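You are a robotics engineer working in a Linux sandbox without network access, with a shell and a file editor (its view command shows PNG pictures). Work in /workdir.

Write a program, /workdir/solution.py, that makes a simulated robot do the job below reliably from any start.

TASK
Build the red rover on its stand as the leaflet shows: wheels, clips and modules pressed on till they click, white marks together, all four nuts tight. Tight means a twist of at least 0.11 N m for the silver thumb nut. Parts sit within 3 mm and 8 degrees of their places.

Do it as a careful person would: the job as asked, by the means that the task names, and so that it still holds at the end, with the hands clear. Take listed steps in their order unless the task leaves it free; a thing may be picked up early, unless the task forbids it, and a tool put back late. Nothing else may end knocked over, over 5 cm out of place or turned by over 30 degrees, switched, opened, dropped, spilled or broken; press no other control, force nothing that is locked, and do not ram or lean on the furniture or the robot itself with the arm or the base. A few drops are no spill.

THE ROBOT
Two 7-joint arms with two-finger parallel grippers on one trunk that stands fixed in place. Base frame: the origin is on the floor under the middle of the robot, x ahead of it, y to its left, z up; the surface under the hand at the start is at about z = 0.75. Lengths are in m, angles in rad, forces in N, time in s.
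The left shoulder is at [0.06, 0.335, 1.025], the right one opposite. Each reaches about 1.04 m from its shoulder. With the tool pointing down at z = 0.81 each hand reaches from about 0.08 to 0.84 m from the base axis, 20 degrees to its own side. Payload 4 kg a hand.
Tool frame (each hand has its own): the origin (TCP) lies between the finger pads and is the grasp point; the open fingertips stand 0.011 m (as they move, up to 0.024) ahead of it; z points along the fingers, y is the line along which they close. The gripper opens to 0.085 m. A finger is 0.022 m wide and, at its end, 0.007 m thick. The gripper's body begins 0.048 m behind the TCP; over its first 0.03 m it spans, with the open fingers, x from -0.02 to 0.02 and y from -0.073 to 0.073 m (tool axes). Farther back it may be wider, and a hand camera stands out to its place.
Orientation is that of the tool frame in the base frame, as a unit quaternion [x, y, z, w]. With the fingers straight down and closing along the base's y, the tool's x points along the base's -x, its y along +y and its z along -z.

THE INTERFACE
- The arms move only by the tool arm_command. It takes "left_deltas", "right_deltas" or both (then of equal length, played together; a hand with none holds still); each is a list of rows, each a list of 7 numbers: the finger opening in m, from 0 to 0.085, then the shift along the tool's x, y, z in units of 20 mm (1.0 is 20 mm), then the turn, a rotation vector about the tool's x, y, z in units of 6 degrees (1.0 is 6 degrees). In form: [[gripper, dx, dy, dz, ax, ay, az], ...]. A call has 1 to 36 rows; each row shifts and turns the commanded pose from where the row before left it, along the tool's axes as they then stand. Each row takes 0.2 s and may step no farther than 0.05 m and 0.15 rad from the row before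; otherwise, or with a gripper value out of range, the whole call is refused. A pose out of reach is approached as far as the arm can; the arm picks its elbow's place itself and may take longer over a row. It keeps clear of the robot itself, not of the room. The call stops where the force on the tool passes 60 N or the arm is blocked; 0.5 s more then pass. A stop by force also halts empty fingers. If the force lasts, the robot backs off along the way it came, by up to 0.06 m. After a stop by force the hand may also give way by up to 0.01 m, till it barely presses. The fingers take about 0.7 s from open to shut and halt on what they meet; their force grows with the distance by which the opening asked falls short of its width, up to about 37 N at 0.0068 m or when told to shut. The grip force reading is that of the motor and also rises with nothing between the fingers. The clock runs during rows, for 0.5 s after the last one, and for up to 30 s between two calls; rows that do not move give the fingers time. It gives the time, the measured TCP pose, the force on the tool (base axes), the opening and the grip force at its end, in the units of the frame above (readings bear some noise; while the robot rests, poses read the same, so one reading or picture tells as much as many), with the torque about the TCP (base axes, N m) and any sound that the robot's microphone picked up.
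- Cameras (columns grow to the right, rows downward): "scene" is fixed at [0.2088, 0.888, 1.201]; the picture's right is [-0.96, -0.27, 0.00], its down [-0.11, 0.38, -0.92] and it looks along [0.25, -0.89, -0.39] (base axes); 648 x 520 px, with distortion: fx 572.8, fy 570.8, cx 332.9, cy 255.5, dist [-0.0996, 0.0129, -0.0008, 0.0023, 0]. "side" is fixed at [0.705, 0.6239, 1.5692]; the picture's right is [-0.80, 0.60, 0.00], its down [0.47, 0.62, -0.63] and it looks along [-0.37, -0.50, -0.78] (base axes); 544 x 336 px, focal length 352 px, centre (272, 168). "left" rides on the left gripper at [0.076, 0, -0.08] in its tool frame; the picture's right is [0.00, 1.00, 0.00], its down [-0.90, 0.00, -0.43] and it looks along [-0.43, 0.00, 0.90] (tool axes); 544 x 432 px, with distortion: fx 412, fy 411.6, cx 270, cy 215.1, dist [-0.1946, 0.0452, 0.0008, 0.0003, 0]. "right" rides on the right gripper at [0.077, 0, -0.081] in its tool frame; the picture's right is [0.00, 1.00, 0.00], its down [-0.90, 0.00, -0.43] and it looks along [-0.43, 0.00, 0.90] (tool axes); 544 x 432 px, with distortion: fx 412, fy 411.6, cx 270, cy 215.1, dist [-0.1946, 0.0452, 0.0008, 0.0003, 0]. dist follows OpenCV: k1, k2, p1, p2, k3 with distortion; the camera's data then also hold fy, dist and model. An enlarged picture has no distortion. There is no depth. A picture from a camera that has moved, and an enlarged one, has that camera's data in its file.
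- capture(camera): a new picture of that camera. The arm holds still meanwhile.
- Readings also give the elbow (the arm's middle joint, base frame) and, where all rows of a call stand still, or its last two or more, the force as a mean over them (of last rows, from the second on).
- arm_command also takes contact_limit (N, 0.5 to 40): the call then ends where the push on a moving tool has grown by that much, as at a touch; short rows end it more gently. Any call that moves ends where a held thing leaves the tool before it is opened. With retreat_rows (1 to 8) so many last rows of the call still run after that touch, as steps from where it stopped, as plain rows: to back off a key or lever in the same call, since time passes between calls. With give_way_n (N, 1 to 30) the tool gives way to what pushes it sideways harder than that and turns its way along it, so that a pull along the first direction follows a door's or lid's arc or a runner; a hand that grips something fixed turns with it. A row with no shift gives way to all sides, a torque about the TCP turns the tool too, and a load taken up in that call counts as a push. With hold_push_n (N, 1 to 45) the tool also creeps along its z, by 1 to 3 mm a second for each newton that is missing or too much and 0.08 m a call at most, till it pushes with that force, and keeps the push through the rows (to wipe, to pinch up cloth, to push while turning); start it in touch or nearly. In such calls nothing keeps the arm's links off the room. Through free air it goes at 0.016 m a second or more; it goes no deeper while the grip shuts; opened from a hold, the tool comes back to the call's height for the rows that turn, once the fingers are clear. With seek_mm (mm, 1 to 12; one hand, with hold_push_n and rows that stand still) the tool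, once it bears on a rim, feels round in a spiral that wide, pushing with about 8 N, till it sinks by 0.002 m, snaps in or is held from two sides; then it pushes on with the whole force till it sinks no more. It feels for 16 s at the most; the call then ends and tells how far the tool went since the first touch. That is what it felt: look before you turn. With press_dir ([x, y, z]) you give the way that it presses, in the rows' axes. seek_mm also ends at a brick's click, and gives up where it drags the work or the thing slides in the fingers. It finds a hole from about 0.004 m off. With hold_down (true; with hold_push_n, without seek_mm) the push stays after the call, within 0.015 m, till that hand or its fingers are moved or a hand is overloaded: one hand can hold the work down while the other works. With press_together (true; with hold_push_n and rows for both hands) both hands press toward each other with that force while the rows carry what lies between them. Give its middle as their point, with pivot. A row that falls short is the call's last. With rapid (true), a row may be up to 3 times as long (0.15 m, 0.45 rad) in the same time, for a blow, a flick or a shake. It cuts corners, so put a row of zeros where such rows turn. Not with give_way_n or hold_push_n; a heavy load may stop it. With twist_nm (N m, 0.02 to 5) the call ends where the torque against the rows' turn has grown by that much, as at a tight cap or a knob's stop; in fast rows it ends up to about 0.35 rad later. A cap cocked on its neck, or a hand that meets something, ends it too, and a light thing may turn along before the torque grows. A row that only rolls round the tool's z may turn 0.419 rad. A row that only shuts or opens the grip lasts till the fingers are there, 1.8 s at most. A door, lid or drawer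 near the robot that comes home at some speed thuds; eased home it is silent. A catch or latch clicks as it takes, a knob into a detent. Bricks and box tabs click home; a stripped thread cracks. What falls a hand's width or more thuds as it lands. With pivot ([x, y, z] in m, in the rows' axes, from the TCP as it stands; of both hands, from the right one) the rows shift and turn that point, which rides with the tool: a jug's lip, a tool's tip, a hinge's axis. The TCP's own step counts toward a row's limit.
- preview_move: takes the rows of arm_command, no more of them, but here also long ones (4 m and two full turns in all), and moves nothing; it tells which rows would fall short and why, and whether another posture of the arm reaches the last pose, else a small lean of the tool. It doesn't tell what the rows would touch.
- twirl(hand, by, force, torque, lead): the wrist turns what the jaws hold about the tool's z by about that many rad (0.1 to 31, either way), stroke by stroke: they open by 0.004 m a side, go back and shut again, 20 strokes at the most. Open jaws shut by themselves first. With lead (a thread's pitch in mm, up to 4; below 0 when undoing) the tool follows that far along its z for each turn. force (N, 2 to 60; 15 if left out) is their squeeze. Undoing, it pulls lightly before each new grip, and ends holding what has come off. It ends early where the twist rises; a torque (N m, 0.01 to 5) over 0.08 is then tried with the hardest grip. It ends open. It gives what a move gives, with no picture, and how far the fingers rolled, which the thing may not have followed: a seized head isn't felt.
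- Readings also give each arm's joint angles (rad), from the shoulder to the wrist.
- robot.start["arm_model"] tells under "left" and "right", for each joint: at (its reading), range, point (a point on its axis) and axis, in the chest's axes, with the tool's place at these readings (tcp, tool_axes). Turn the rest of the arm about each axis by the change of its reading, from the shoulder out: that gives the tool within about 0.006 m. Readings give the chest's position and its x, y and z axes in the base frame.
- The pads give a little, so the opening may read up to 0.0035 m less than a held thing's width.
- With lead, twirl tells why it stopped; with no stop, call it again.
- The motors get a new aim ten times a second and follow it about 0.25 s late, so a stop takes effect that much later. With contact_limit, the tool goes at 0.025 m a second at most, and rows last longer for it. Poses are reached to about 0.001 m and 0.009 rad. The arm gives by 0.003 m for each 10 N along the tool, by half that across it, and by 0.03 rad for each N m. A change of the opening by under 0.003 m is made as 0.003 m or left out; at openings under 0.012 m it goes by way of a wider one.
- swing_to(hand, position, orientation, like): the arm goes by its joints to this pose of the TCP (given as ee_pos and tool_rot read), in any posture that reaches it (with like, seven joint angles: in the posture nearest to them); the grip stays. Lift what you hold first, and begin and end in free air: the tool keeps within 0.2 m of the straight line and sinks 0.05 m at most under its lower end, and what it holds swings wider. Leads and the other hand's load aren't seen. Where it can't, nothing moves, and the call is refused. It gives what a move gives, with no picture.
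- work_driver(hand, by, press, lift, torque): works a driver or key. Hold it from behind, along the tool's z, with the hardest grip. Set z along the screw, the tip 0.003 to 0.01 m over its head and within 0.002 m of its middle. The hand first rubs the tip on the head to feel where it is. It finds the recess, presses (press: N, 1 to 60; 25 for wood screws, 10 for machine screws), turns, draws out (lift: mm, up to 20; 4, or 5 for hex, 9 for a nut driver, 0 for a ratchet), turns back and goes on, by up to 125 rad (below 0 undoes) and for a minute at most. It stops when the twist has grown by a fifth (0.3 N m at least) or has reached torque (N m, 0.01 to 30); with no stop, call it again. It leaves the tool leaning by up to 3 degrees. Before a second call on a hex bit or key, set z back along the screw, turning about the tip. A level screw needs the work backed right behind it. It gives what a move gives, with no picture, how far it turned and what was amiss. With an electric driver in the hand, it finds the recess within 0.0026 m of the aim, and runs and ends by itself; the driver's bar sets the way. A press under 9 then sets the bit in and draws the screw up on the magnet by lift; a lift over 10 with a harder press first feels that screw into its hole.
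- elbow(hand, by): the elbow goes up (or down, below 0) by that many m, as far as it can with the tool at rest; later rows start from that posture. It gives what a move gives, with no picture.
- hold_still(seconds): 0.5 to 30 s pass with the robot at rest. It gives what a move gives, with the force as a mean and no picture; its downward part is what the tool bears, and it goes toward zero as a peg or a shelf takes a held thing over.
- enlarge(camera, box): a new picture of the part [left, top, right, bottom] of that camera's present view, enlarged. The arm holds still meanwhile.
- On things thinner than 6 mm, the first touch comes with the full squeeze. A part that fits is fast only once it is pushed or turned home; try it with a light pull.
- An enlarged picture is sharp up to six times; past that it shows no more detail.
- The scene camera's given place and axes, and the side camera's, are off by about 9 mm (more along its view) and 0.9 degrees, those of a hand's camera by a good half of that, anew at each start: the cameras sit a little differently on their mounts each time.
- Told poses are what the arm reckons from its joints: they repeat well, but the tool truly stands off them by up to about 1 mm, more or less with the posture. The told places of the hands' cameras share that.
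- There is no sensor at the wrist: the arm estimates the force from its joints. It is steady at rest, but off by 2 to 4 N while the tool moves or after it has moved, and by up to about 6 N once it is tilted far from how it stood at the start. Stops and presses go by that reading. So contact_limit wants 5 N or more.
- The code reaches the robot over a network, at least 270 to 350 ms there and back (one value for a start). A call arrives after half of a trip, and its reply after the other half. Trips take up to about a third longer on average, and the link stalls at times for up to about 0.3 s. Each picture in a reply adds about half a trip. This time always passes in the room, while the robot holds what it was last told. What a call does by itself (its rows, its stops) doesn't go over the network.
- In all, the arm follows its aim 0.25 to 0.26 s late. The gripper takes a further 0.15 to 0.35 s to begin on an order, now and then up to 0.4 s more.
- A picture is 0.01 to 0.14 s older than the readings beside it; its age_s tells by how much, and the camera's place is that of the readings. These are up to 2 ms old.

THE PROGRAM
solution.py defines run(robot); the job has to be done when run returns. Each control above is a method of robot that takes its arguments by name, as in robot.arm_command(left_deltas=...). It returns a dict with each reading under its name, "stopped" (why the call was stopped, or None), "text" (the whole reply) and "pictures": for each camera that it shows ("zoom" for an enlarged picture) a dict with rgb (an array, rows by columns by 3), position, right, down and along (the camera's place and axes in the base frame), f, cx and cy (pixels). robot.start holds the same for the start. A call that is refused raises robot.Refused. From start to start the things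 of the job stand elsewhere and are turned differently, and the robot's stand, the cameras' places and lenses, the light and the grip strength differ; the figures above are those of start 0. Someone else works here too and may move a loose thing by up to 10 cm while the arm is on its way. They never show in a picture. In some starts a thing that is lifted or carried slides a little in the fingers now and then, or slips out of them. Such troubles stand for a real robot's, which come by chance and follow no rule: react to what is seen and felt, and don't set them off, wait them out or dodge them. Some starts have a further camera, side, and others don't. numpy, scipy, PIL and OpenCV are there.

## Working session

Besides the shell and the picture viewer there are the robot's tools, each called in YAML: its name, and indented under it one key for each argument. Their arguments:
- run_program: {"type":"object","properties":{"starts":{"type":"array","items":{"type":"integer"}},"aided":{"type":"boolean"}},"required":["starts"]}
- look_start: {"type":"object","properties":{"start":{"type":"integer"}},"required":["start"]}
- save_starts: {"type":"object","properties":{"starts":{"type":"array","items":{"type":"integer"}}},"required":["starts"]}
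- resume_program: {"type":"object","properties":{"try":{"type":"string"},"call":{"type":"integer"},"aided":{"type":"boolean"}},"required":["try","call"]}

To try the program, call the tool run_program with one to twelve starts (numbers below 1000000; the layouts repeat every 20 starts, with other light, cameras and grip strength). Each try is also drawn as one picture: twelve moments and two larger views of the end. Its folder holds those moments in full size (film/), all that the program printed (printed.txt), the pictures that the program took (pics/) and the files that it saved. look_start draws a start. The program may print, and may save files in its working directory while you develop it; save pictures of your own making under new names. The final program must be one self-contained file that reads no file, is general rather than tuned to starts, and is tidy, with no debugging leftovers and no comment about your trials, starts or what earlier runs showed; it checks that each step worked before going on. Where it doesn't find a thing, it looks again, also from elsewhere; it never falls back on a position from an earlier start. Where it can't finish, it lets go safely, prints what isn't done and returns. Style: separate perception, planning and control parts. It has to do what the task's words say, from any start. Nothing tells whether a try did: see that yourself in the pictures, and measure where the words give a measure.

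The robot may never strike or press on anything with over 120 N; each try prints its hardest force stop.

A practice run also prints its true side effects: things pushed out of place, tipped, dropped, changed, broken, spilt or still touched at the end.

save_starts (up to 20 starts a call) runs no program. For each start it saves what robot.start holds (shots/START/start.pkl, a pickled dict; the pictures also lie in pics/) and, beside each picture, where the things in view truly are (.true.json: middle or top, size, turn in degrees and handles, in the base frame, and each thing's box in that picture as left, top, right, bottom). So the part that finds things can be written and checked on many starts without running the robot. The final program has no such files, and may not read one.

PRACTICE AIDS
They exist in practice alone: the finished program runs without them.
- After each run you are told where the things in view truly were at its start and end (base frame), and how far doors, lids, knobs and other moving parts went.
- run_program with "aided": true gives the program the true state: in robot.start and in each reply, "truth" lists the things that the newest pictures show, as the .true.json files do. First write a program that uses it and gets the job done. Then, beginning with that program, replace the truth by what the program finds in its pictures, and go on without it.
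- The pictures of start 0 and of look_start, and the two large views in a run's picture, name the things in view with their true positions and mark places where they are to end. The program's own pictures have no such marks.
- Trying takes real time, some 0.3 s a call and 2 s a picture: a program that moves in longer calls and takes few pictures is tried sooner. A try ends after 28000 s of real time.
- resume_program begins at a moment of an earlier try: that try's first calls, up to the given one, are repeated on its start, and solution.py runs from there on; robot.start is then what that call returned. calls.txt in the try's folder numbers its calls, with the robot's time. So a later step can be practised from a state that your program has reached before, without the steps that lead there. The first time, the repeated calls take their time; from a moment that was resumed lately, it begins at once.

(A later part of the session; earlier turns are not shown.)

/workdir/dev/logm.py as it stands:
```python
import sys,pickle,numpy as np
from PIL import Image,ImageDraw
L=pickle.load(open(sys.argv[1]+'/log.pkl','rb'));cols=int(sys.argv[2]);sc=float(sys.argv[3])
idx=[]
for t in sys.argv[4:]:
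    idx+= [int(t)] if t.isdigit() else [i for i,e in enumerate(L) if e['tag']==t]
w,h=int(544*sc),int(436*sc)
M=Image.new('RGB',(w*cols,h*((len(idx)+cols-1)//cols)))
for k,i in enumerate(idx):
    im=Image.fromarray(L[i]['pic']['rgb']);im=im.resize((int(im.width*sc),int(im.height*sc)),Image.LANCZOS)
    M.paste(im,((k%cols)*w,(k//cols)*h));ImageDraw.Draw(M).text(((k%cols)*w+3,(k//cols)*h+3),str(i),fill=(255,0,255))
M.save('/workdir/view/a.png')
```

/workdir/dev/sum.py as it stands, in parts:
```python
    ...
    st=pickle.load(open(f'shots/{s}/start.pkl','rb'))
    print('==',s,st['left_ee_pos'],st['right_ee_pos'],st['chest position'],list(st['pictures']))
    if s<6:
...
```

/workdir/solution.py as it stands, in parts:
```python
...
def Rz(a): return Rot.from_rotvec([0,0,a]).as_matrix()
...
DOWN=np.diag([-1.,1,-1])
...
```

View /workdir/view/b.png

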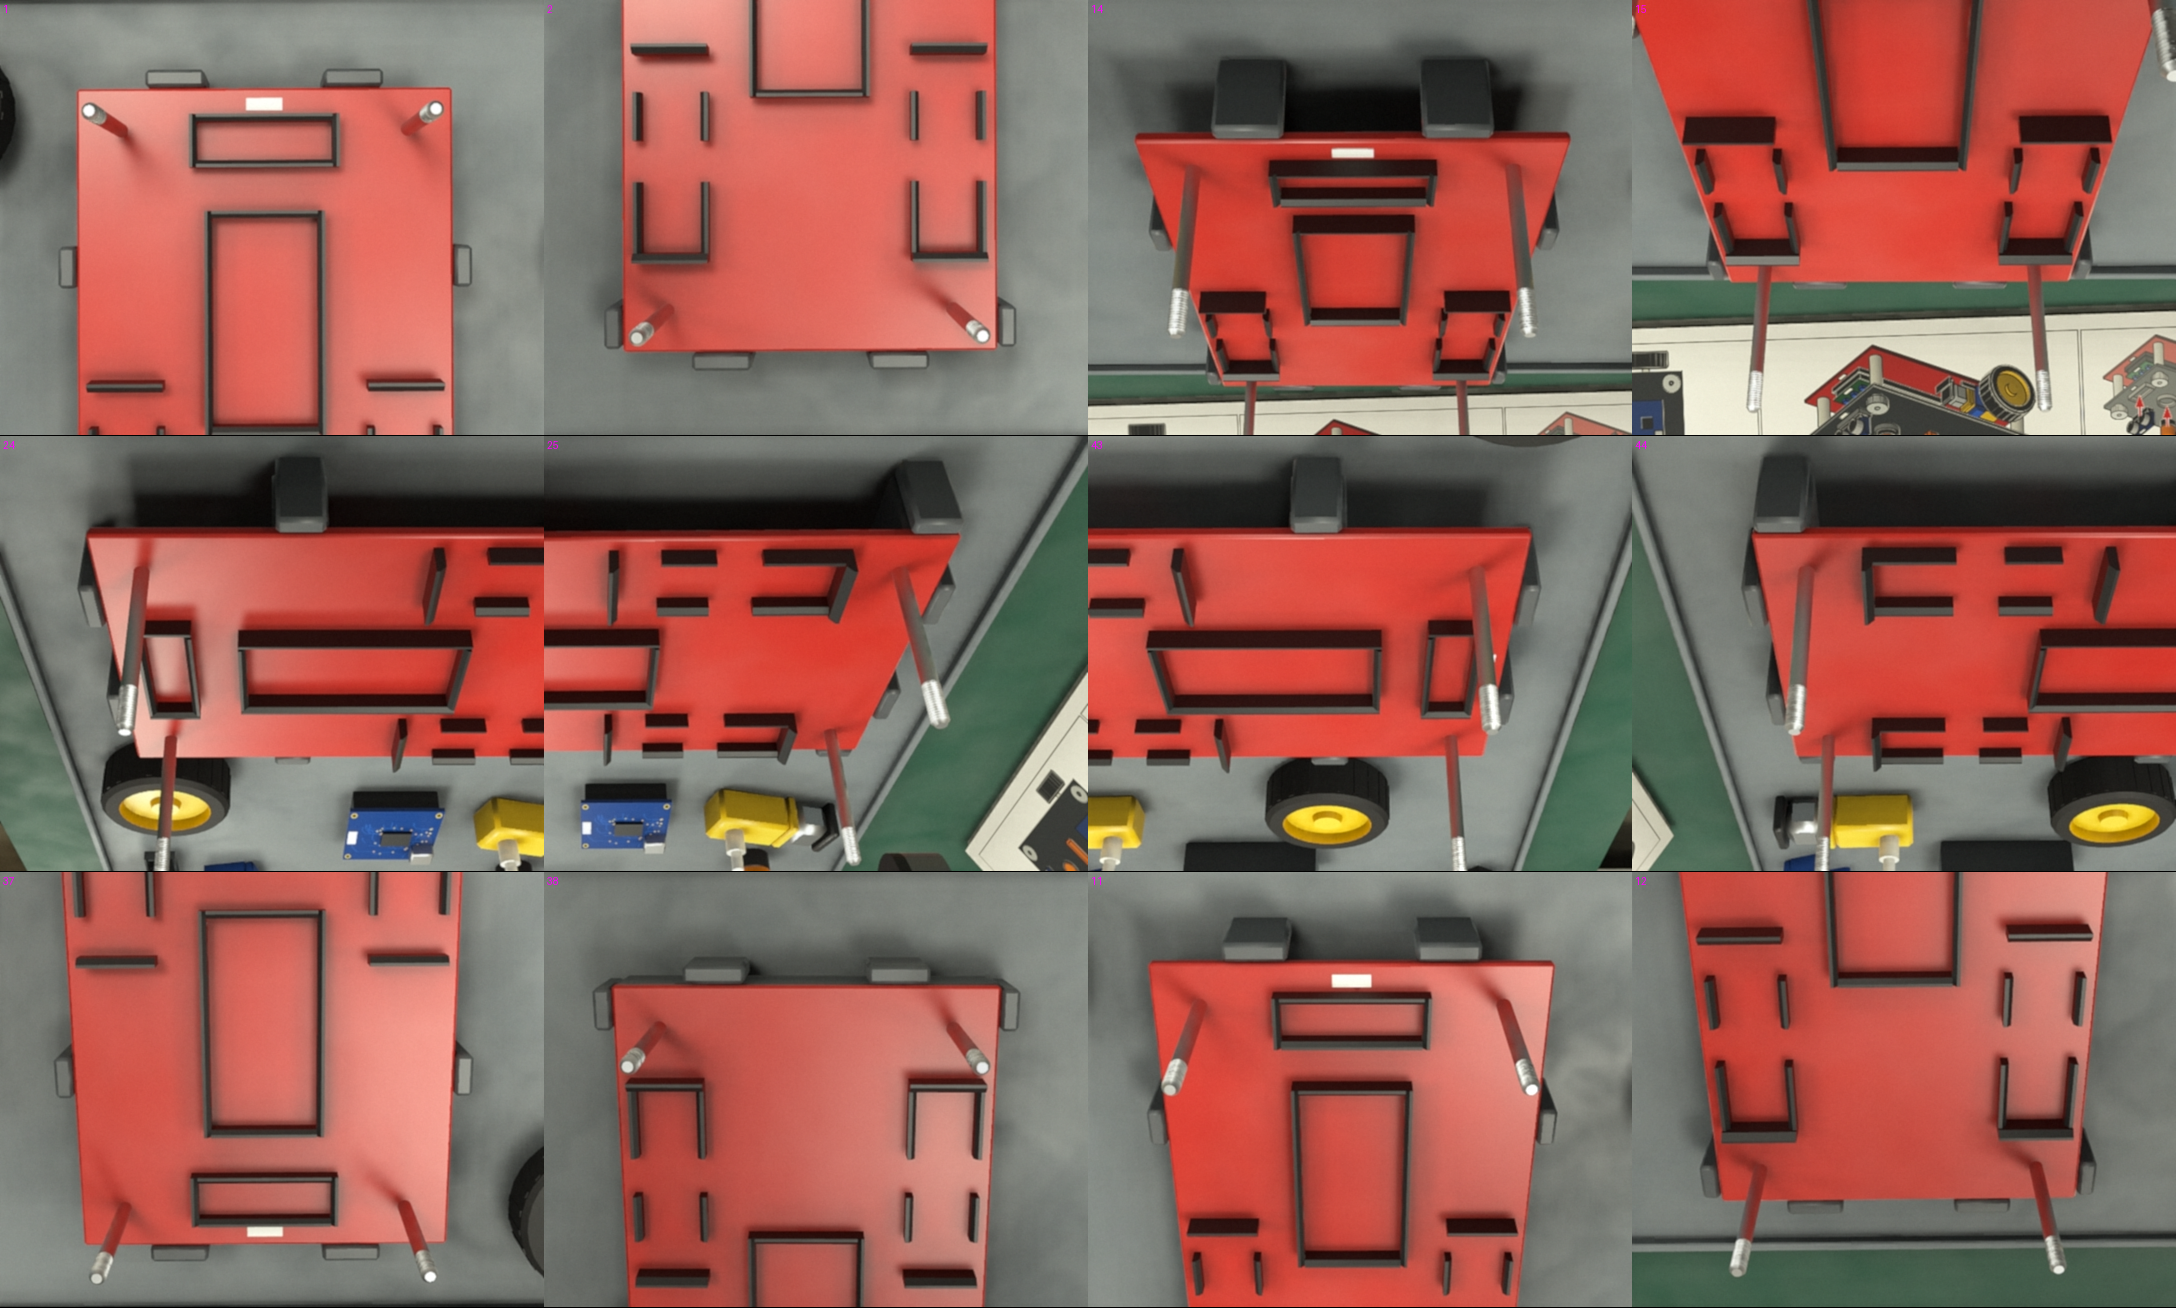

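View /workdir/view/a.png

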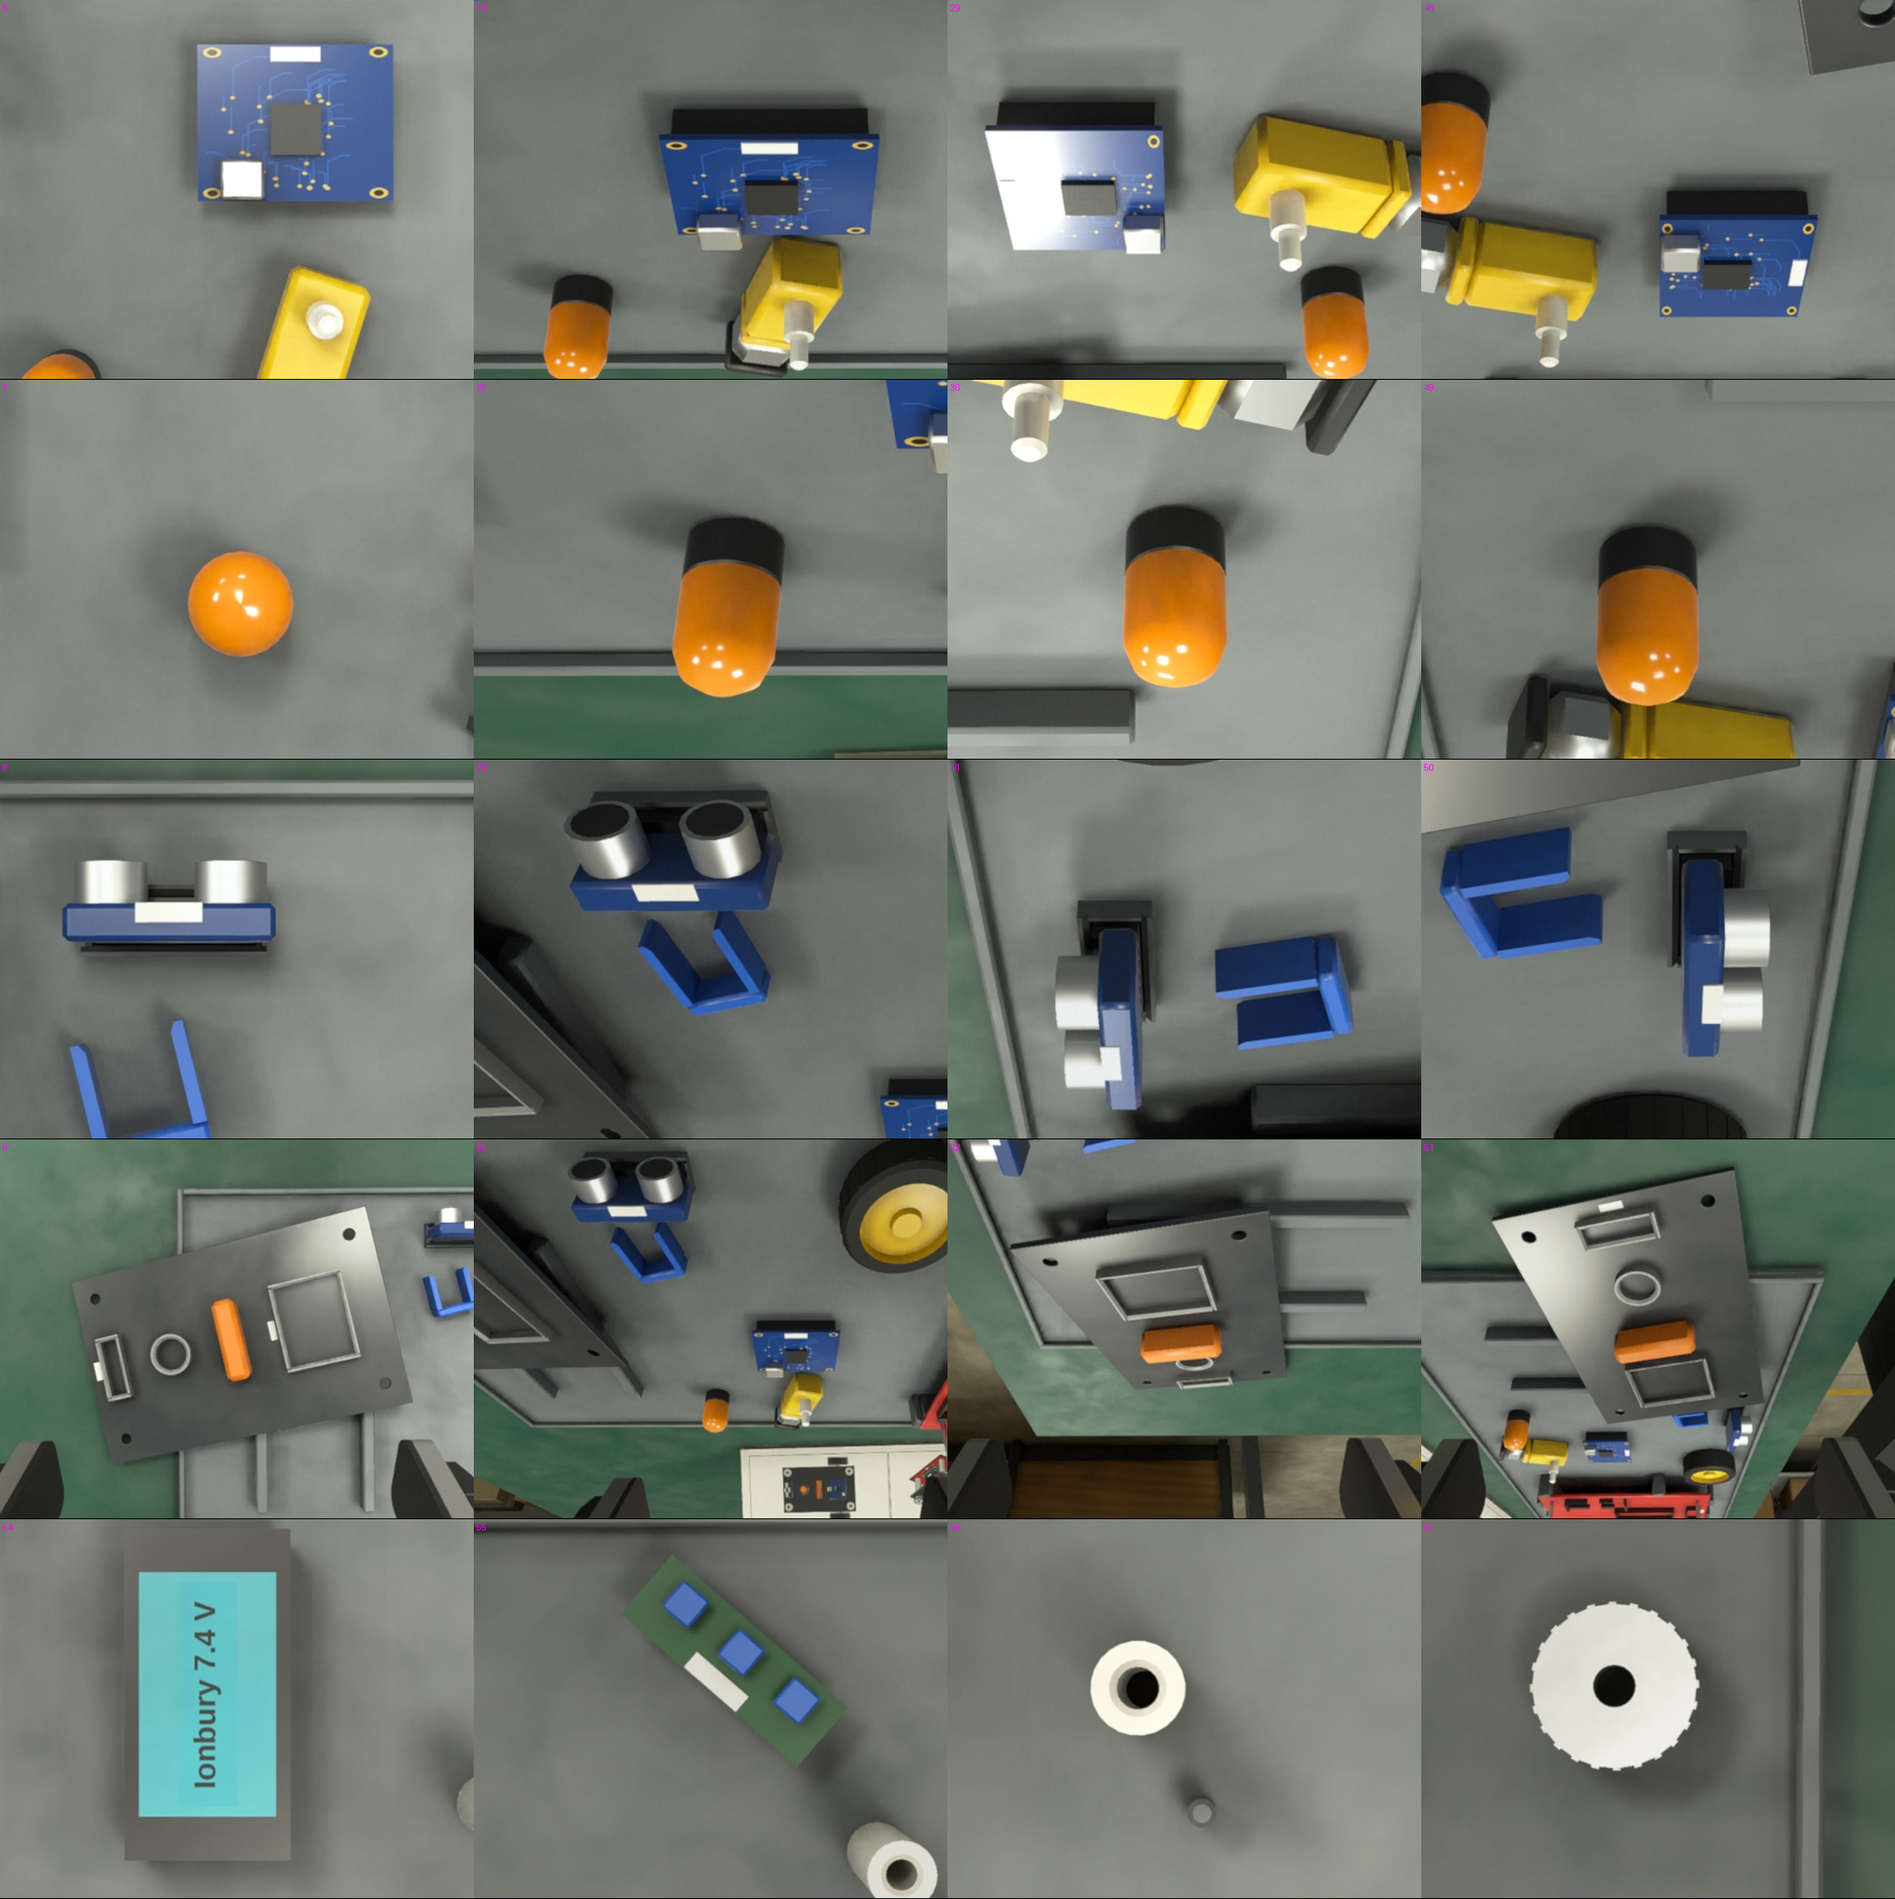

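```bash
cd /workdir; mkdir -p src
cat > src/a_base.py <<'E'
import itertools
import math

import cv2
import numpy as np
from scipy.spatial import ConvexHull
from scipy.spatial.transform import Rotation

MM = 1e-3
DEG = math.pi / 180
X, Y, Z = np.eye(3)


# ======================================================================================
# Geometry: rigid transforms and solids made of convex pieces
# ======================================================================================

def unit(v):
    v = np.asarray(v, float)
    return v / np.linalg.norm(v)


def rot(vector):
    """Rotation matrix of a rotation vector."""
    return cv2.Rodrigues(np.asarray(vector, float))[0]


def rotvec(matrix):
    return Rotation.from_matrix(matrix[:3, :3]).as_rotvec()


def pose(position=(0, 0, 0), rotation=None):
    T = np.eye(4)
    T[:3, 3] = position
    if rotation is not None:
        T[:3, :3] = rotation
    return T


def turn(vector):
    return pose(rotation=rot(vector))


def inv(T):
    return pose(-T[:3, :3].T @ T[:3, 3], T[:3, :3].T)


def apply(T, points):
    return np.asarray(points) @ T[:3, :3].T + T[:3, 3]


def shifted(T, offset):
    return pose(T[:3, 3] + offset, T[:3, :3])


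def nudged(T, twist):
    """T shifted by twist[:3] and turned about its own origin by twist[3:], both in outer axes."""
    return pose(T[:3, 3] + twist[:3], rot(twist[3:]) @ T[:3, :3])


def twist_between(A, B):
    """The twist that nudges A into B."""
    return np.r_[B[:3, 3] - A[:3, 3], rotvec(B[:3, :3] @ A[:3, :3].T)]


def gap_between(A, B):
    """Distance and angle between two poses."""
    twist = twist_between(A, B)
    return np.linalg.norm(twist[:3]), np.linalg.norm(twist[3:])


def heading(T):
    return math.atan2(T[1, 0], T[0, 0])


def wrap(angle):
    return (angle + math.pi) % (2 * math.pi) - math.pi


def cross(a, b):
    a, b = np.asarray(a), np.asarray(b)
    return a[..., [1, 2, 0]] * b[..., [2, 0, 1]] - a[..., [2, 0, 1]] * b[..., [1, 2, 0]]


def box(x, y, z, paint, bevel=0.0):
    """A box over three (low, high) spans in mm, with its edges bevelled."""
    spans = np.sort(np.array([x, y, z], float), axis=1)
    signs = np.array(list(itertools.product((-1, 1), repeat=3)))
    corners = spans.mean(1) + signs * (spans[:, 1] - spans[:, 0]) / 2
    if bevel:
        corners = np.vstack([corners - signs * bevel * (1 - axis) for axis in np.eye(3)])
    return corners, paint


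def lathe(profile, paint, at=(0, 0, 0), axis=2, sides=24):
    """A convex turned piece from (radius, height) pairs in mm."""
    a = np.arange(sides) * 2 * math.pi / sides
    points = np.vstack([np.c_[r * np.cos(a), r * np.sin(a), np.full(sides, h)] for r, h in profile])
    return np.roll(points, axis - 2, axis=1) + at, paint


def disc(radius, span, paint, **placing):
    return lathe([(radius, span[0]), (radius, span[1])], paint, **placing)


def wall(axis, inner, outer, span, height, lead, paint, foot=0.0):
    """An upright wall across the x (0) or y (1) axis whose inner top edge is a lead-in."""
    lip = inner + math.copysign(lead[0], outer - inner)
    section = [(inner, foot), (outer, foot), (outer, height), (lip, height), (inner, height - lead[1])]
    points = np.array([(a, s, h) for a, h in section for s in span], float)
    return (points[:, [1, 0, 2]] if axis else points), paint


def socket(middle, half_x, half_y, thick, height, lead, paint):
    """Four walls round a rectangular seat that lies on the x axis."""
    walls = []
    for s in (-1, 1):
        walls.append(wall(0, middle + s * half_x, middle + s * (half_x + thick),
                          (-half_y - thick, half_y + thick), height, lead, paint))
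        walls.append(wall(1, s * half_y, s * (half_y + thick),
                          (middle - half_x - thick, middle + half_x + thick), height, lead, paint))
    return walls


class Solid:
    """A rigid shape: the union of painted convex pieces (given in mm, kept in m)."""

    CREASE = math.cos(25 * DEG)

    def __init__(self, pieces):
        vertices, planes, edges, paints, starts, owners = [], [], [], [], [], []
        for index, (points, paint) in enumerate(pieces):
            hull = ConvexHull(points * MM)
            _, first, face = np.unique(np.round(hull.equations, 5) + 0.0, axis=0,
                                       return_index=True, return_inverse=True)
            face = face.ravel() + len(planes)
            for i, (corners, others) in enumerate(zip(hull.simplices, hull.neighbors)):
                for k, j in enumerate(others):
                    if i < j and face[i] != face[j]:
                        edges.append((*(np.delete(corners, k) + len(vertices)), face[i], face[j]))
            starts.append(len(planes))
            vertices.extend(points * MM)
            planes.extend(hull.equations[first])
            paints.extend([paint] * len(first))
            owners.extend([index] * len(first))
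        self.vertices, self.planes = np.array(vertices), np.array(planes)
        self.edges, self.starts = np.array(edges), np.array(starts)
        self.paints, self.owners = np.array(paints), np.array(owners)
        normals = self.planes[:, :3]
        self.sharp = (normals[self.edges[:, 2]] * normals[self.edges[:, 3]]).sum(1) < self.CREASE
        self.low, self.high = self.vertices.min(0), self.vertices.max(0)
        self.middle = (self.low + self.high) / 2
        self.radius = np.linalg.norm(self.vertices - self.middle, axis=1).max()

    def cast(self, eye, rays):
        """Range along each ray (inf for a miss) and the face that it hits."""
        slope = (rays @ self.planes[:, :3].T).astype(np.float32)
        slope[np.abs(slope) < 1e-9] = 1e-9
        ranges = -(self.planes[:, :3] @ eye + self.planes[:, 3]).astype(np.float32) / slope
        entries = np.where(slope < 0, ranges, -np.inf)
        enter = np.maximum.reduceat(entries, self.starts, axis=1)
        leave = np.minimum.reduceat(np.where(slope > 0, ranges, np.inf), self.starts, axis=1)
        enter[(enter >= leave) | (enter <= 0)] = np.inf
        piece = enter.argmin(1)
        face = np.where(self.owners == piece[:, None], entries, -np.inf).argmax(1)
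        return enter[np.arange(len(rays)), piece].astype(float), face

    def distance(self, points):
        """Signed distance of points from the solid (a lower bound off its corners)."""
        heights = points @ self.planes[:, :3].T + self.planes[:, 3]
        return np.maximum.reduceat(heights, self.starts, axis=1).min(1)
E
cat > dev/shapes.py <<'E'
# parametric shapes for measuring
from a_base import *
NONE,RED,BLACK,WHITE,STEEL,YELLOW,BLUE,ORANGE,GREEN,CYAN,GREY,HOLE=range(12)
def chassis(p):
    P=[box((-p['L'],p['L']),(-p['W'],p['W']),(-p['T'],0),RED,0.5)]
    lead=(p['l0'],p['l1'])
    P+=socket(p['bx'],p['bhx'],p['bhy'],p['bt'],p['bh'],lead,BLACK)
    P+=socket(p['lx'],p['lhx'],p['lhy'],p['lt'],p['lh'],lead,BLACK)
    for s in(-1,1):
        y0,y1=s*(p['my']-p['mhy']),s*(p['my']+p['mhy']);t=p['mt']
        for span in((p['mx']-p['mhx'],p['g0']),(p['g1'],p['g2'])):
            P+=[wall(1,y0,y0-s*t,span,p['mh'],lead,BLACK),wall(1,y1,y1+s*t,span,p['mh'],lead,BLACK)]
        for e in(-1,1):
            P+=[wall(0,p['mx']+e*p['mhx'],p['mx']+e*(p['mhx']+p['et']),(s*(p['my']-p['ew']),s*(p['my']+p['ew'])),p['eh'],lead,BLACK)]
            at=(e*p['sx'],s*p['sy'],0)
            P+=[disc(p['sr'],(0,p['s1']),GREY,at=at,sides=16),lathe([(p['tr'],p['s1']),(p['tr'],p['s2']),(p['tt'],p['s3'])],STEEL,at=at,sides=16)]
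    P+=[box((p['w0'],p['w1']),(-p['wy'],p['wy']),(0,0.2),WHITE)]
    return P
chassis.p=dict(L=100,W=63,T=3,l0=1.2,l1=2,bx=22,bhx=34.5,bhy=17.5,bt=2.4,bh=7,lx=82.5,lhx=6.5,lhy=22,lt=2.4,lh=6,my=46.5,mhy=9.9,mt=3,mx=-34,mhx=33,g0=-43,g1=-29,g2=-13,mh=5,et=3,ew=13,eh=9,sx=86,sy=49,sr=2.4,tr=2.6,tt=1.5,s1=44,s2=55,s3=57,w0=93,w1=97,wy=6)
def motor(p):
    return [box((-32.5,p['g1']),(-p['w'],p['w']),(-p['h'],p['h']),YELLOW,p['bv']),box((p['c0'],p['c1']),(-p['w'],p['w']),(-p['h'],p['h']),YELLOW,p['bv2']),
      box((p['c1'],p['k0']),(-p['cw'],p['cw']),(-p['ch'],p['ch']),STEEL,p['cb']),box((p['k0'],p['k1']),(-p['kw'],p['kw']),(-p['kh'],p['kh']),BLACK,p['bv2']),
      disc(p['r0'],(p['h'],p['z0']),WHITE,at=(p['sx'],0,0)),lathe([(p['r1'],p['z0']),(p['r1'],p['z1']),(p['r2'],p['z2'])],WHITE,at=(p['sx'],0,0))]
motor.p=dict(g1=4.5,w=11,h=9.5,bv=1.5,c0=4.6,c1=9,bv2=1,k0=28.5,k1=32.5,cw=10,ch=8.5,cb=3.5,kw=11,kh=9.5,r0=4.5,z0=20.5,sx=-22,r1=2.7,z1=28.3,r2=1.5,z2=29.5)
def clip(p):
    P=[box((-p['d'],p['d']),(-p['w'],p['w']),(p['z0'],p['z1']),BLUE,p['bv'])]
    for s in(-1,1):
        pts,_=wall(1,s*p['i'],s*p['o'],(-p['d'],p['d']),0,(p['l0'],p['l1']),BLUE,foot=-p['z0']);P.append((pts*[1,1,-1],BLUE))
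    return P
clip.p=dict(d=6,w=13,z0=22.5,z1=27.5,bv=1,i=9.8,o=12.8,l0=1.2,l1=2)
def wheel(p):
    return [lathe([(p['r1'],0),(p['r'],p['b']),(p['r'],p['h']-p['b']),(p['r1'],p['h'])],BLACK,sides=32),disc(p['ry'],(1,p['h']+.02),YELLOW,sides=32)]
wheel.p=dict(r=28,r1=26,b=2,h=22,ry=20)
def ctl(p):
    return [box((-p['a'],p['a']),(-p['b'],p['b']),(0,p['h']),BLACK),box((-p['A'],p['A']),(-p['B'],p['B']),(p['h'],p['H']),BLUE),
      box((p['c0'],p['c1']),(-p['c'],p['c']),(p['H'],p['ch']),BLACK),box((p['u0'],p['u1']),(p['v0'],p['v1']),(p['H'],p['uh']),STEEL,0.8),box((p['w0'],p['w1']),(-p['wy'],p['wy']),(p['H'],p['H']+.2),WHITE)]
ctl.p=dict(a=18,b=23,h=9,A=20,B=25,H=10.6,c0=-8,c1=5,c=6.3,ch=13,u0=-19,u1=-9.5,v0=8.5,v1=18.5,uh=16,w0=15.7,w1=19.5,wy=6.3)
def beacon(p):
    return [disc(p['r'],(0,p['h']),BLACK),lathe([(p['R'],p['h']),(p['R'],p['h1']),(p['r2'],p['h2']),(p['r3'],p['h3'])],ORANGE)]
beacon.p=dict(r=10,h=10,R=10,h1=28,r2=7.5,h2=34,r3=3,h3=36)
def sonar(p):
    P=[box((-p['a'],p['a']),(-p['b'],p['b']),(0,p['h']),BLACK),box((p['x0'],p['x1']),(-p['B'],p['B']),(p['h'],p['H']),BLUE,p['bv']),box((p['w0'],p['w1']),(-p['wy'],p['wy']),(p['H']-.3,p['H']+.2),WHITE)]
    for s in(-1,1): P+=[disc(p['r'],(p['x1'],p['e']),STEEL,at=(0,s*p['ey'],p['ez']),axis=0,sides=14),disc(p['r2'],(p['x1'],p['e']+.1),BLACK,at=(0,s*p['ey'],p['ez']),axis=0,sides=14)]
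    return P
sonar.p=dict(a=5,b=18,h=7,x0=-4,x1=4,B=22,H=30,bv=1,w0=0,w1=4,wy=7,r=7.7,r2=6.3,e=13,ey=12.5,ez=19)
def line(p):
    return [box((-p['a'],p['a']),(-p['b'],p['b']),(0,p['h']),BLACK),box((-p['A'],p['A']),(-p['B'],p['B']),(p['h'],p['H']),GREEN),box((p['w0'],p['w1']),(-p['wy'],p['wy']),(p['H'],p['H']+.2),WHITE)]+[
      box((p['cx']-p['c'],p['cx']+p['c']),(k*p['cy']-p['c'],k*p['cy']+p['c']),(p['H'],p['ch']),BLUE,0.7) for k in(-1,0,1)]
line.p=dict(a=6,b=21.5,h=9,A=8,B=24,H=10.6,w0=4,w1=8,wy=7,cx=-1.5,c=3.5,cy=15,ch=15)
def battery(p): return [box((-p['a'],p['a']),(-p['b'],p['b']),(0,p['h']),BLACK),box((-p['A'],p['A']),(-p['B'],p['B']),(p['h'],p['h']+.1),CYAN)]
battery.p=dict(a=34,b=17,h=22,A=25,B=14)
def spacer(p): return [disc(p['r'],(0,p['h']),WHITE),disc(p['i'],(1,p['h']+.02),HOLE)]
spacer.p=dict(r=6.5,h=42,i=3.9)
def nut(p): return [disc(p['r0'],(0,p['h0']),STEEL),disc(p['r'],(p['h0'],p['h']),STEEL),disc(p['i'],(1,p['h']+.02),HOLE)]
nut.p=dict(r0=6.5,h0=4,r=10.8,h=14,i=2.7)
def deck(p):
    P=[box((-p['L'],p['L']),(-p['W'],p['W']),(-p['T'],0),BLACK),box((p['h0'],p['h1']),(-p['hy'],p['hy']),(0,p['hh']),ORANGE,p['bv'])]
    lead=(1.2,2)
    P+=socket(p['cx'],p['chx'],p['chy'],p['t'],p['ch'],lead,GREY)+socket(p['sx'],p['shx'],p['shy'],p['t'],p['sh'],lead,GREY)
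    P+=[disc(p['br'],(0,p['bh']),GREY,at=(p['bx'],0,0))]
    P+=[disc(p['r'],(-1,.02),HOLE,at=(a*p['ox'],b*p['oy'],0),sides=16) for a in(-1,1) for b in(-1,1)]
    P+=[box((p['w0'],p['w1']),(-p['wy'],p['wy']),(0,.2),WHITE),box((p['v0'],p['v1']),(-p['wy'],p['wy']),(0,.2),WHITE)]
    return P
deck.p=dict(L=100,W=63,T=3,h0=-7,h1=7,hy=24,hh=21,bv=2.5,cx=-52,chx=20,chy=25,t=2.4,ch=6,sx=82,shx=5.5,shy=18.5,sh=6,br=13,bh=6,bx=42,r=3.8,ox=86,oy=49,w0=91,w1=95,wy=6,v0=-28,v1=-23)
E
cat > dev/meas.py <<'E'
import sys;sys.path[:0]=['/workdir/src','/workdir/dev']
from shapes import *
import pickle
from scipy.ndimage import map_coordinates,gaussian_filter
class V:
    def __init__(s,e):
        p=e['pic'];s.hand=e['hand'];s.rgb=p['rgb'];s.img=cv2.GaussianBlur(np.sqrt(p['rgb'].astype(np.float32)/255),(0,0),0.7)
        R=np.c_[p['right'],p['down'],p['along']];u,_,vt=np.linalg.svd(R);s.told=pose(p['position'],u@vt)
        s.f=np.array([p['f'],p.get('fy',p['f'])]);s.c=np.array([p['cx'],p['cy']]);s.dist=p.get('dist');s.T=s.told;s.k=1
    def px(s,P,T=None,k=None):
        q=apply(inv(s.T if T is None else T),P);return s.pq(q[:,:2]/q[:,2:]*(s.k if k is None else k))
    def pq(s,x):
        if s.dist is not None:
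            r2=(x*x).sum(1)[:,None];d=s.dist;xy=x[:,:1]*x[:,1:]
            x=x*(1+d[0]*r2+d[1]*r2*r2)+np.c_[2*d[2]*xy+d[3]*(r2+2*x[:,:1]**2),d[2]*(r2+2*x[:,1:]**2)+2*d[3]*xy]
        return x*s.f+s.c
def samples(S,T,v,step=5):
    eye=apply(inv(T),v.T[:3,3]);front=S.planes[:,:3]@eye+S.planes[:,3]>0;E=S.edges
    a,b=front[E[:,2]],front[E[:,3]];E=E[(a!=b)|(a&b&S.sharp)]
    p0,p1=v.px(apply(T,S.vertices[E[:,0]])),v.px(apply(T,S.vertices[E[:,1]]))
    ln=np.linalg.norm(p1-p0,axis=1);n=np.clip(np.round(ln/step),0,120).astype(int);n[(n==0)&(ln>2.5)]=1
    i=np.repeat(np.arange(len(E)),n);t=(np.arange(n.sum())-np.repeat(np.cumsum(n)-n,n)+.5)/n[i]
    i0,i1=E[i,0],E[i,1];P=S.vertices[i0]*(1-t[:,None])+S.vertices[i1]*t[:,None]
    uv=v.px(apply(T,P));h,w=v.rgb.shape[:2];ok=(uv>8).all(1)&(uv[:,0]<w-8)&(uv[:,1]<h-8)
    i0,i1,t,P,uv=i0[ok],i1[ok],t[ok],P[ok],uv[ok]
    if not len(P): return None
    r=P-eye;d=np.linalg.norm(r,axis=1);r/=d[:,None];side=cross(r,S.vertices[i1]-S.vertices[i0]);side/=np.linalg.norm(side,axis=1)[:,None]
    e=1.2/v.f[0]
    (da,fa),(db,fb),(da0,_),(db0,_)=[S.cast(eye,r+k*e*side) for k in(-1,1,-.02,.02)]
    vis=(np.minimum(da0,db0)>d-3e-4)
    pa,pb=np.where(np.isfinite(da),S.paints[fa],0),np.where(np.isfinite(db),S.paints[fb],0)
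    crease=(S.planes[fa,:3]*S.planes[fb,:3]).sum(1)<0.85
    ok=vis&((pa!=pb)|(crease&(pa>0)))
    nrm=v.px(apply(T,P+side*1e-4))-uv;tan=v.px(apply(T,P+1e-3*(S.vertices[i1]-S.vertices[i0])))-uv;tan/=np.linalg.norm(tan,axis=1)[:,None]
    n2=np.c_[-tan[:,1],tan[:,0]];n2*=np.sign((n2*nrm).sum(1))[:,None]
    return dict(i0=i0[ok],i1=i1[ok],t=t[ok,None],uv=uv[ok],n=n2[ok],w=np.where(pa!=pb,1,.5)[ok])
def search(v,s,rng):
    k=np.arange(-rng-1,rng+1.01,.5);n=s['n'];tn=n[:,::-1]*[1,-1];pr=0
    for o in(-1.5,0,1.5):
        q=(s['uv']+o*tn)[:,None]+k[None,:,None]*n[:,None]
        pr=pr+cv2.remap(v.img,q[...,0].astype(np.float32),q[...,1].astype(np.float32),cv2.INTER_CUBIC,borderMode=cv2.BORDER_REPLICATE)/3
    g=np.linalg.norm(pr[:,2:]-pr[:,:-2],axis=2);k=k[1:-1]
    pk=(g[:,1:-1]>=g[:,2:])&(g[:,1:-1]>g[:,:-2]);sc=np.where(pk,np.minimum(g[:,1:-1],.12)*np.exp(-.5*(k[1:-1]/(rng*.6))**2),0)
    j=sc.argmax(1)+1;r=np.arange(len(j));a,b,c=g[r,j-1],g[r,j],g[r,j+1]
    off=k[j]+.5*.5*(a-c)/np.minimum(a-2*b+c,-1e-6);w=np.where(sc.max(1)>0,np.clip((b-.008)/.04,0,1),0)
    return np.clip(off,-rng-1,rng+1),w
def fit(fn,p,T,views,cal,free=(),pose_dof=range(6),fit_cal=False,sched=(12,8,6,4,3,2,2),per_view=0.0,verbose=True,fit_f=False):
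    p=dict(p);free=list(free);p0=dict(p)
    for v in views:
        if not hasattr(v,'dv'): v.dv=np.zeros(6)
    def camT(v,c=None,dv=None):
        c=cal[v.hand] if c is None else c;dv=v.dv if dv is None else dv
        return nudged(v.told@pose(c[:3],rot(c[3:6])),dv)
    hands=sorted(cal);nf=len(free);N=6+nf+7*len(hands)+6*len(views)
    for rng in sched:
        S=Solid(fn(p));dV=[(np.vstack([x[0] for x in fn({**p,k:p[k]+.01})])*MM-S.vertices)/.01 for k in free]
        H=np.zeros((N,N));g=np.zeros(N);rep=[]
        for vi,v in enumerate(views):
            v.T=camT(v);v.k=1+cal[v.hand][6];s=samples(S,T,v)
            if s is None or len(s['t'])<5: rep.append(0);continue
            off,w=search(v,s,rng);w=w*s['w']/(1+(off/(rng*.35))**2)
            mix=lambda A:A[s['i0']]*(1-s['t'])+A[s['i1']]*s['t'];P=mix(S.vertices);W=apply(T,P);J=np.zeros((len(P),N));e=1e-5
            d=lambda uv:((uv-s['uv'])*s['n']).sum(1)
            for k in range(6):
                J[:,k]=d(v.px(apply(nudged(T,np.eye(6)[k]*e),P)))/e
                J[:,6+nf+7*hands.index(v.hand)+k]=d(v.px(W,camT(v,c=cal[v.hand]+np.eye(7)[k]*e)))/e
                J[:,6+nf+7*len(hands)+6*vi+k]=d(v.px(W,camT(v,dv=v.dv+np.eye(6)[k]*e)))/e
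            J[:,6+nf+7*hands.index(v.hand)+6]=d(v.px(W,k=v.k+e))/e
            for k in range(nf): J[:,6+k]=d(v.px(apply(T,P+mix(dV[k])*.01)))/.01
            H+=J.T@(J*w[:,None]);g+=J.T@(w*off);rep.append(np.sqrt((w*off**2).sum()/w.sum()))
        sig=np.r_[[.02 if k in pose_dof else 1e-8 for k in range(3)],[.2 if k in pose_dof else 1e-8 for k in range(3,6)],[1.]*nf,
            np.tile(np.r_[np.array([.005]*3+[.01]*3)*(1 if fit_cal else 1e-6),.01 if fit_f else 1e-8],len(hands)),np.tile(np.array([1e-3]*3+[1.5e-3]*3)*max(per_view,1e-6),len(views))]
        x0=np.zeros(N);x0[6+nf+7*len(hands):]=np.concatenate([v.dv for v in views])
        lam=9/sig**2;x=np.linalg.solve(H+np.diag(lam),g-lam*x0)
        T=nudged(T,x[:6])
        for k,n in enumerate(free): p[n]+=x[6+k]
        for k,h in enumerate(hands): cal[h]=cal[h]+x[6+nf+7*k:6+nf+7*k+7]
        for k,v in enumerate(views): v.dv=v.dv+x[6+nf+7*len(hands)+6*k:][:6]
    for v in views: v.T=camT(v)
    if verbose: print(fn.__name__,'pos',np.round(T[:3,3],4),'rv',np.round(rotvec(T)/DEG,2),'rms',np.round(rep,2));print({k:round(float(p[k]),2) for k in free})
    return p,T
def draw(fn,p,T,views,out='/workdir/view/a.png',cols=4,sc=1):
    S=Solid(fn(p));ims=[]
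    for v in views:
        im=cv2.resize(v.rgb,None,fx=sc,fy=sc,interpolation=cv2.INTER_CUBIC);s=samples(S,T,v,3)
        if s is not None:
            for u in (s['uv']+.5)*sc-.5: im[int(round(u[1])),int(round(u[0]))]=(0,255,0)
        c=np.zeros((int(440*sc),int(544*sc),3),np.uint8);c[:im.shape[0],:im.shape[1]]=im[:c.shape[0],:c.shape[1]];ims.append(c)
    if out is None: return ims
    tile(ims,out,cols)
def tile(ims,out='/workdir/view/a.png',cols=4):
    ims=list(ims)
    while len(ims)%cols: ims.append(ims[0]*0)
    cv2.imwrite(out,np.vstack([np.hstack(ims[i:i+cols]) for i in range(0,len(ims),cols)])[...,::-1])
E
cat > dev/m1.py <<'E'
from meas import *
L=pickle.load(open('/workdir/runs/005_start1/log.pkl','rb'))
vs=[V(e) for e in L if e['tag']=='chassis' and e['hand']=='right']
cal={'right':np.zeros(7)}
T=pose([0.465,-0.03,0.779],rot([0,0,np.pi]))
full=[v for v in vs if v.dist is not None]
p,T=fit(chassis,chassis.p,T,full,cal,fit_cal=True,sched=(20,20,14,14,10,8,6,4,3,2),per_view=.3);print(cal)
p,T=fit(chassis,p,T,vs,cal,fit_cal=True,sched=(8,6,4,4),per_view=1);print(cal)
p,T=fit(chassis,p,T,vs,cal,free=[k for k in p if k not in('L',)],fit_cal=True,sched=(8,6,6,4,4,3,3,2,2,2,2),per_view=1,fit_f=True);print(cal)
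for v in vs: print(np.round(v.dv*1e3,2),v.dist is None)
pickle.dump((p,T,cal),open('/workdir/dev/ch.pkl','wb'))
draw(chassis,p,T,[vs[i] for i in (1,2,7,8,10,11)],cols=3,sc=1.3)
E
cd dev; time python3 m1.py
```

```text
chassis pos [ 0.4594 -0.0312  0.7812] rv [-2.0000e-02  2.1000e-01  1.7964e+02] rms [0.53 0.58 0.67 0.6  0.55 0.51 0.57 0.58]
{}
{'right': array([ 4.21323916e-03, -1.93258460e-03, -9.43116984e-03,  1.21417957e-02,
       -2.91269740e-03,  8.88607338e-03, -1.83769059e-14])}
chassis pos [ 0.4594 -0.0314  0.7807] rv [ 1.0000e-02 -6.0000e-02 -1.7998e+02] rms [0.67 0.79 0.86 0.73 1.02 0.89 0.83 1.14 0.93 0.79 0.93 1.04 0.71 0.77
 0.8  0.69 0.83 0.79 0.74 0.81 0.9  0.71 0.94 0.93]
{}
{'right': array([ 2.72374818e-03, -2.80545061e-03, -9.16042934e-03,  1.09939423e-02,
        1.25800764e-03,  2.71647574e-03, -9.38240310e-14])}
chassis pos [ 0.4594 -0.0313  0.7815] rv [ 2.0000e-02  0.0000e+00 -1.7996e+02] rms [0.49 0.43 0.45 0.5  0.4  0.4  0.48 0.47 0.43 0.49 0.39 0.39 0.51 0.37
 0.38 0.47 0.4  0.42 0.47 0.35 0.36 0.45 0.43 0.4 ]
{'W': 62.97, 'T': 4.19, 'l0': 1.41, 'l1': 1.59, 'bx': 22.02, 'bhx': 34.46, 'bhy': 17.45, 'bt': 2.38, 'bh': 6.7, 'lx': 82.12, 'lhx': 6.41, 'lhy': 22.43, 'lt': 2.37, 'lh': 5.72, 'my': 46.07, 'mhy': 9.83, 'mt': 2.6, 'mx': -33.58, 'mhx': 33.06, 'g0': -42.99, 'g1': -29.19, 'g2': -13.14, 'mh': 5.53, 'et': 2.89, 'ew': 12.33, 'eh': 8.43, 'sx': 86.15, 'sy': 48.07, 'sr': 2.32, 'tr': 2.43, 'tt': 0.09, 's1': 41.03, 's2': 53.46, 's3': 55.3, 'w0': 92.51, 'w1': 96.91, 'wy': 6.19}
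{'right': array([ 0.00252727, -0.00429161, -0.0084998 ,  0.00544948,  0.00185938,
        0.00260785, -0.00161739])}
[ 0.25  0.16  0.27  0.11 -0.15  0.43] False
[-0.11  0.03  0.34  0.17  0.07 -0.18] True
[ 0.22 -0.09 -0.25  0.12 -0.22 -0.  ] True
[ 0.09  0.38  0.17  0.3  -0.1  -0.02] False
[-0.23 -0.06 -0.07  0.    0.17  0.23] True
[-0.13  0.01 -0.16  0.15 -0.38 -0.18] True
[0.18 0.21 0.03 0.04 0.38 0.21] False
[-0.04 -0.01  0.05 -0.08  0.11 -0.09] True
[ 0.06  0.19 -0.02 -0.13 -0.03  0.13] True
[ 0.12 -0.23  0.1  -0.05 -0.06  0.03] False
[-0.22 -0.03 -0.02 -0.06  0.3   0.22] True
[-0.18 -0.09 -0.2  -0.2  -0.25 -0.24] True
[-0.02 -0.28 -0.02 -0.13  0.19  0.11] False
[-0.19  0.04 -0.    0.07  0.36  0.06] True
[-0.07 -0.   -0.35  0.21  0.24  0.02] True
[ 0.04 -0.19  0.14 -0.19 -0.13 -0.09] False
[-0.01  0.08  0.25 -0.27 -0.07  0.07] True
[-0.01  0.11  0.14 -0.33 -0.17  0.03] True
[ 0.08  0.13  0.2   0.28 -0.15  0.15] False
[ 0.12 -0.23  0.05  0.16 -0.25 -0.27] True
[ 0.18 -0.14 -0.01  0.03 -0.39 -0.04] True
[-0.05  0.07 -0.   -0.18  0.04  0.03] False
[-0.07 -0.07 -0.23 -0.11  0.12 -0.26] True
[-0.    0.   -0.4  -0.12  0.25 -0.27] True
real	0m15.990s
user	0m29.609s
sys	0m1.449s
```

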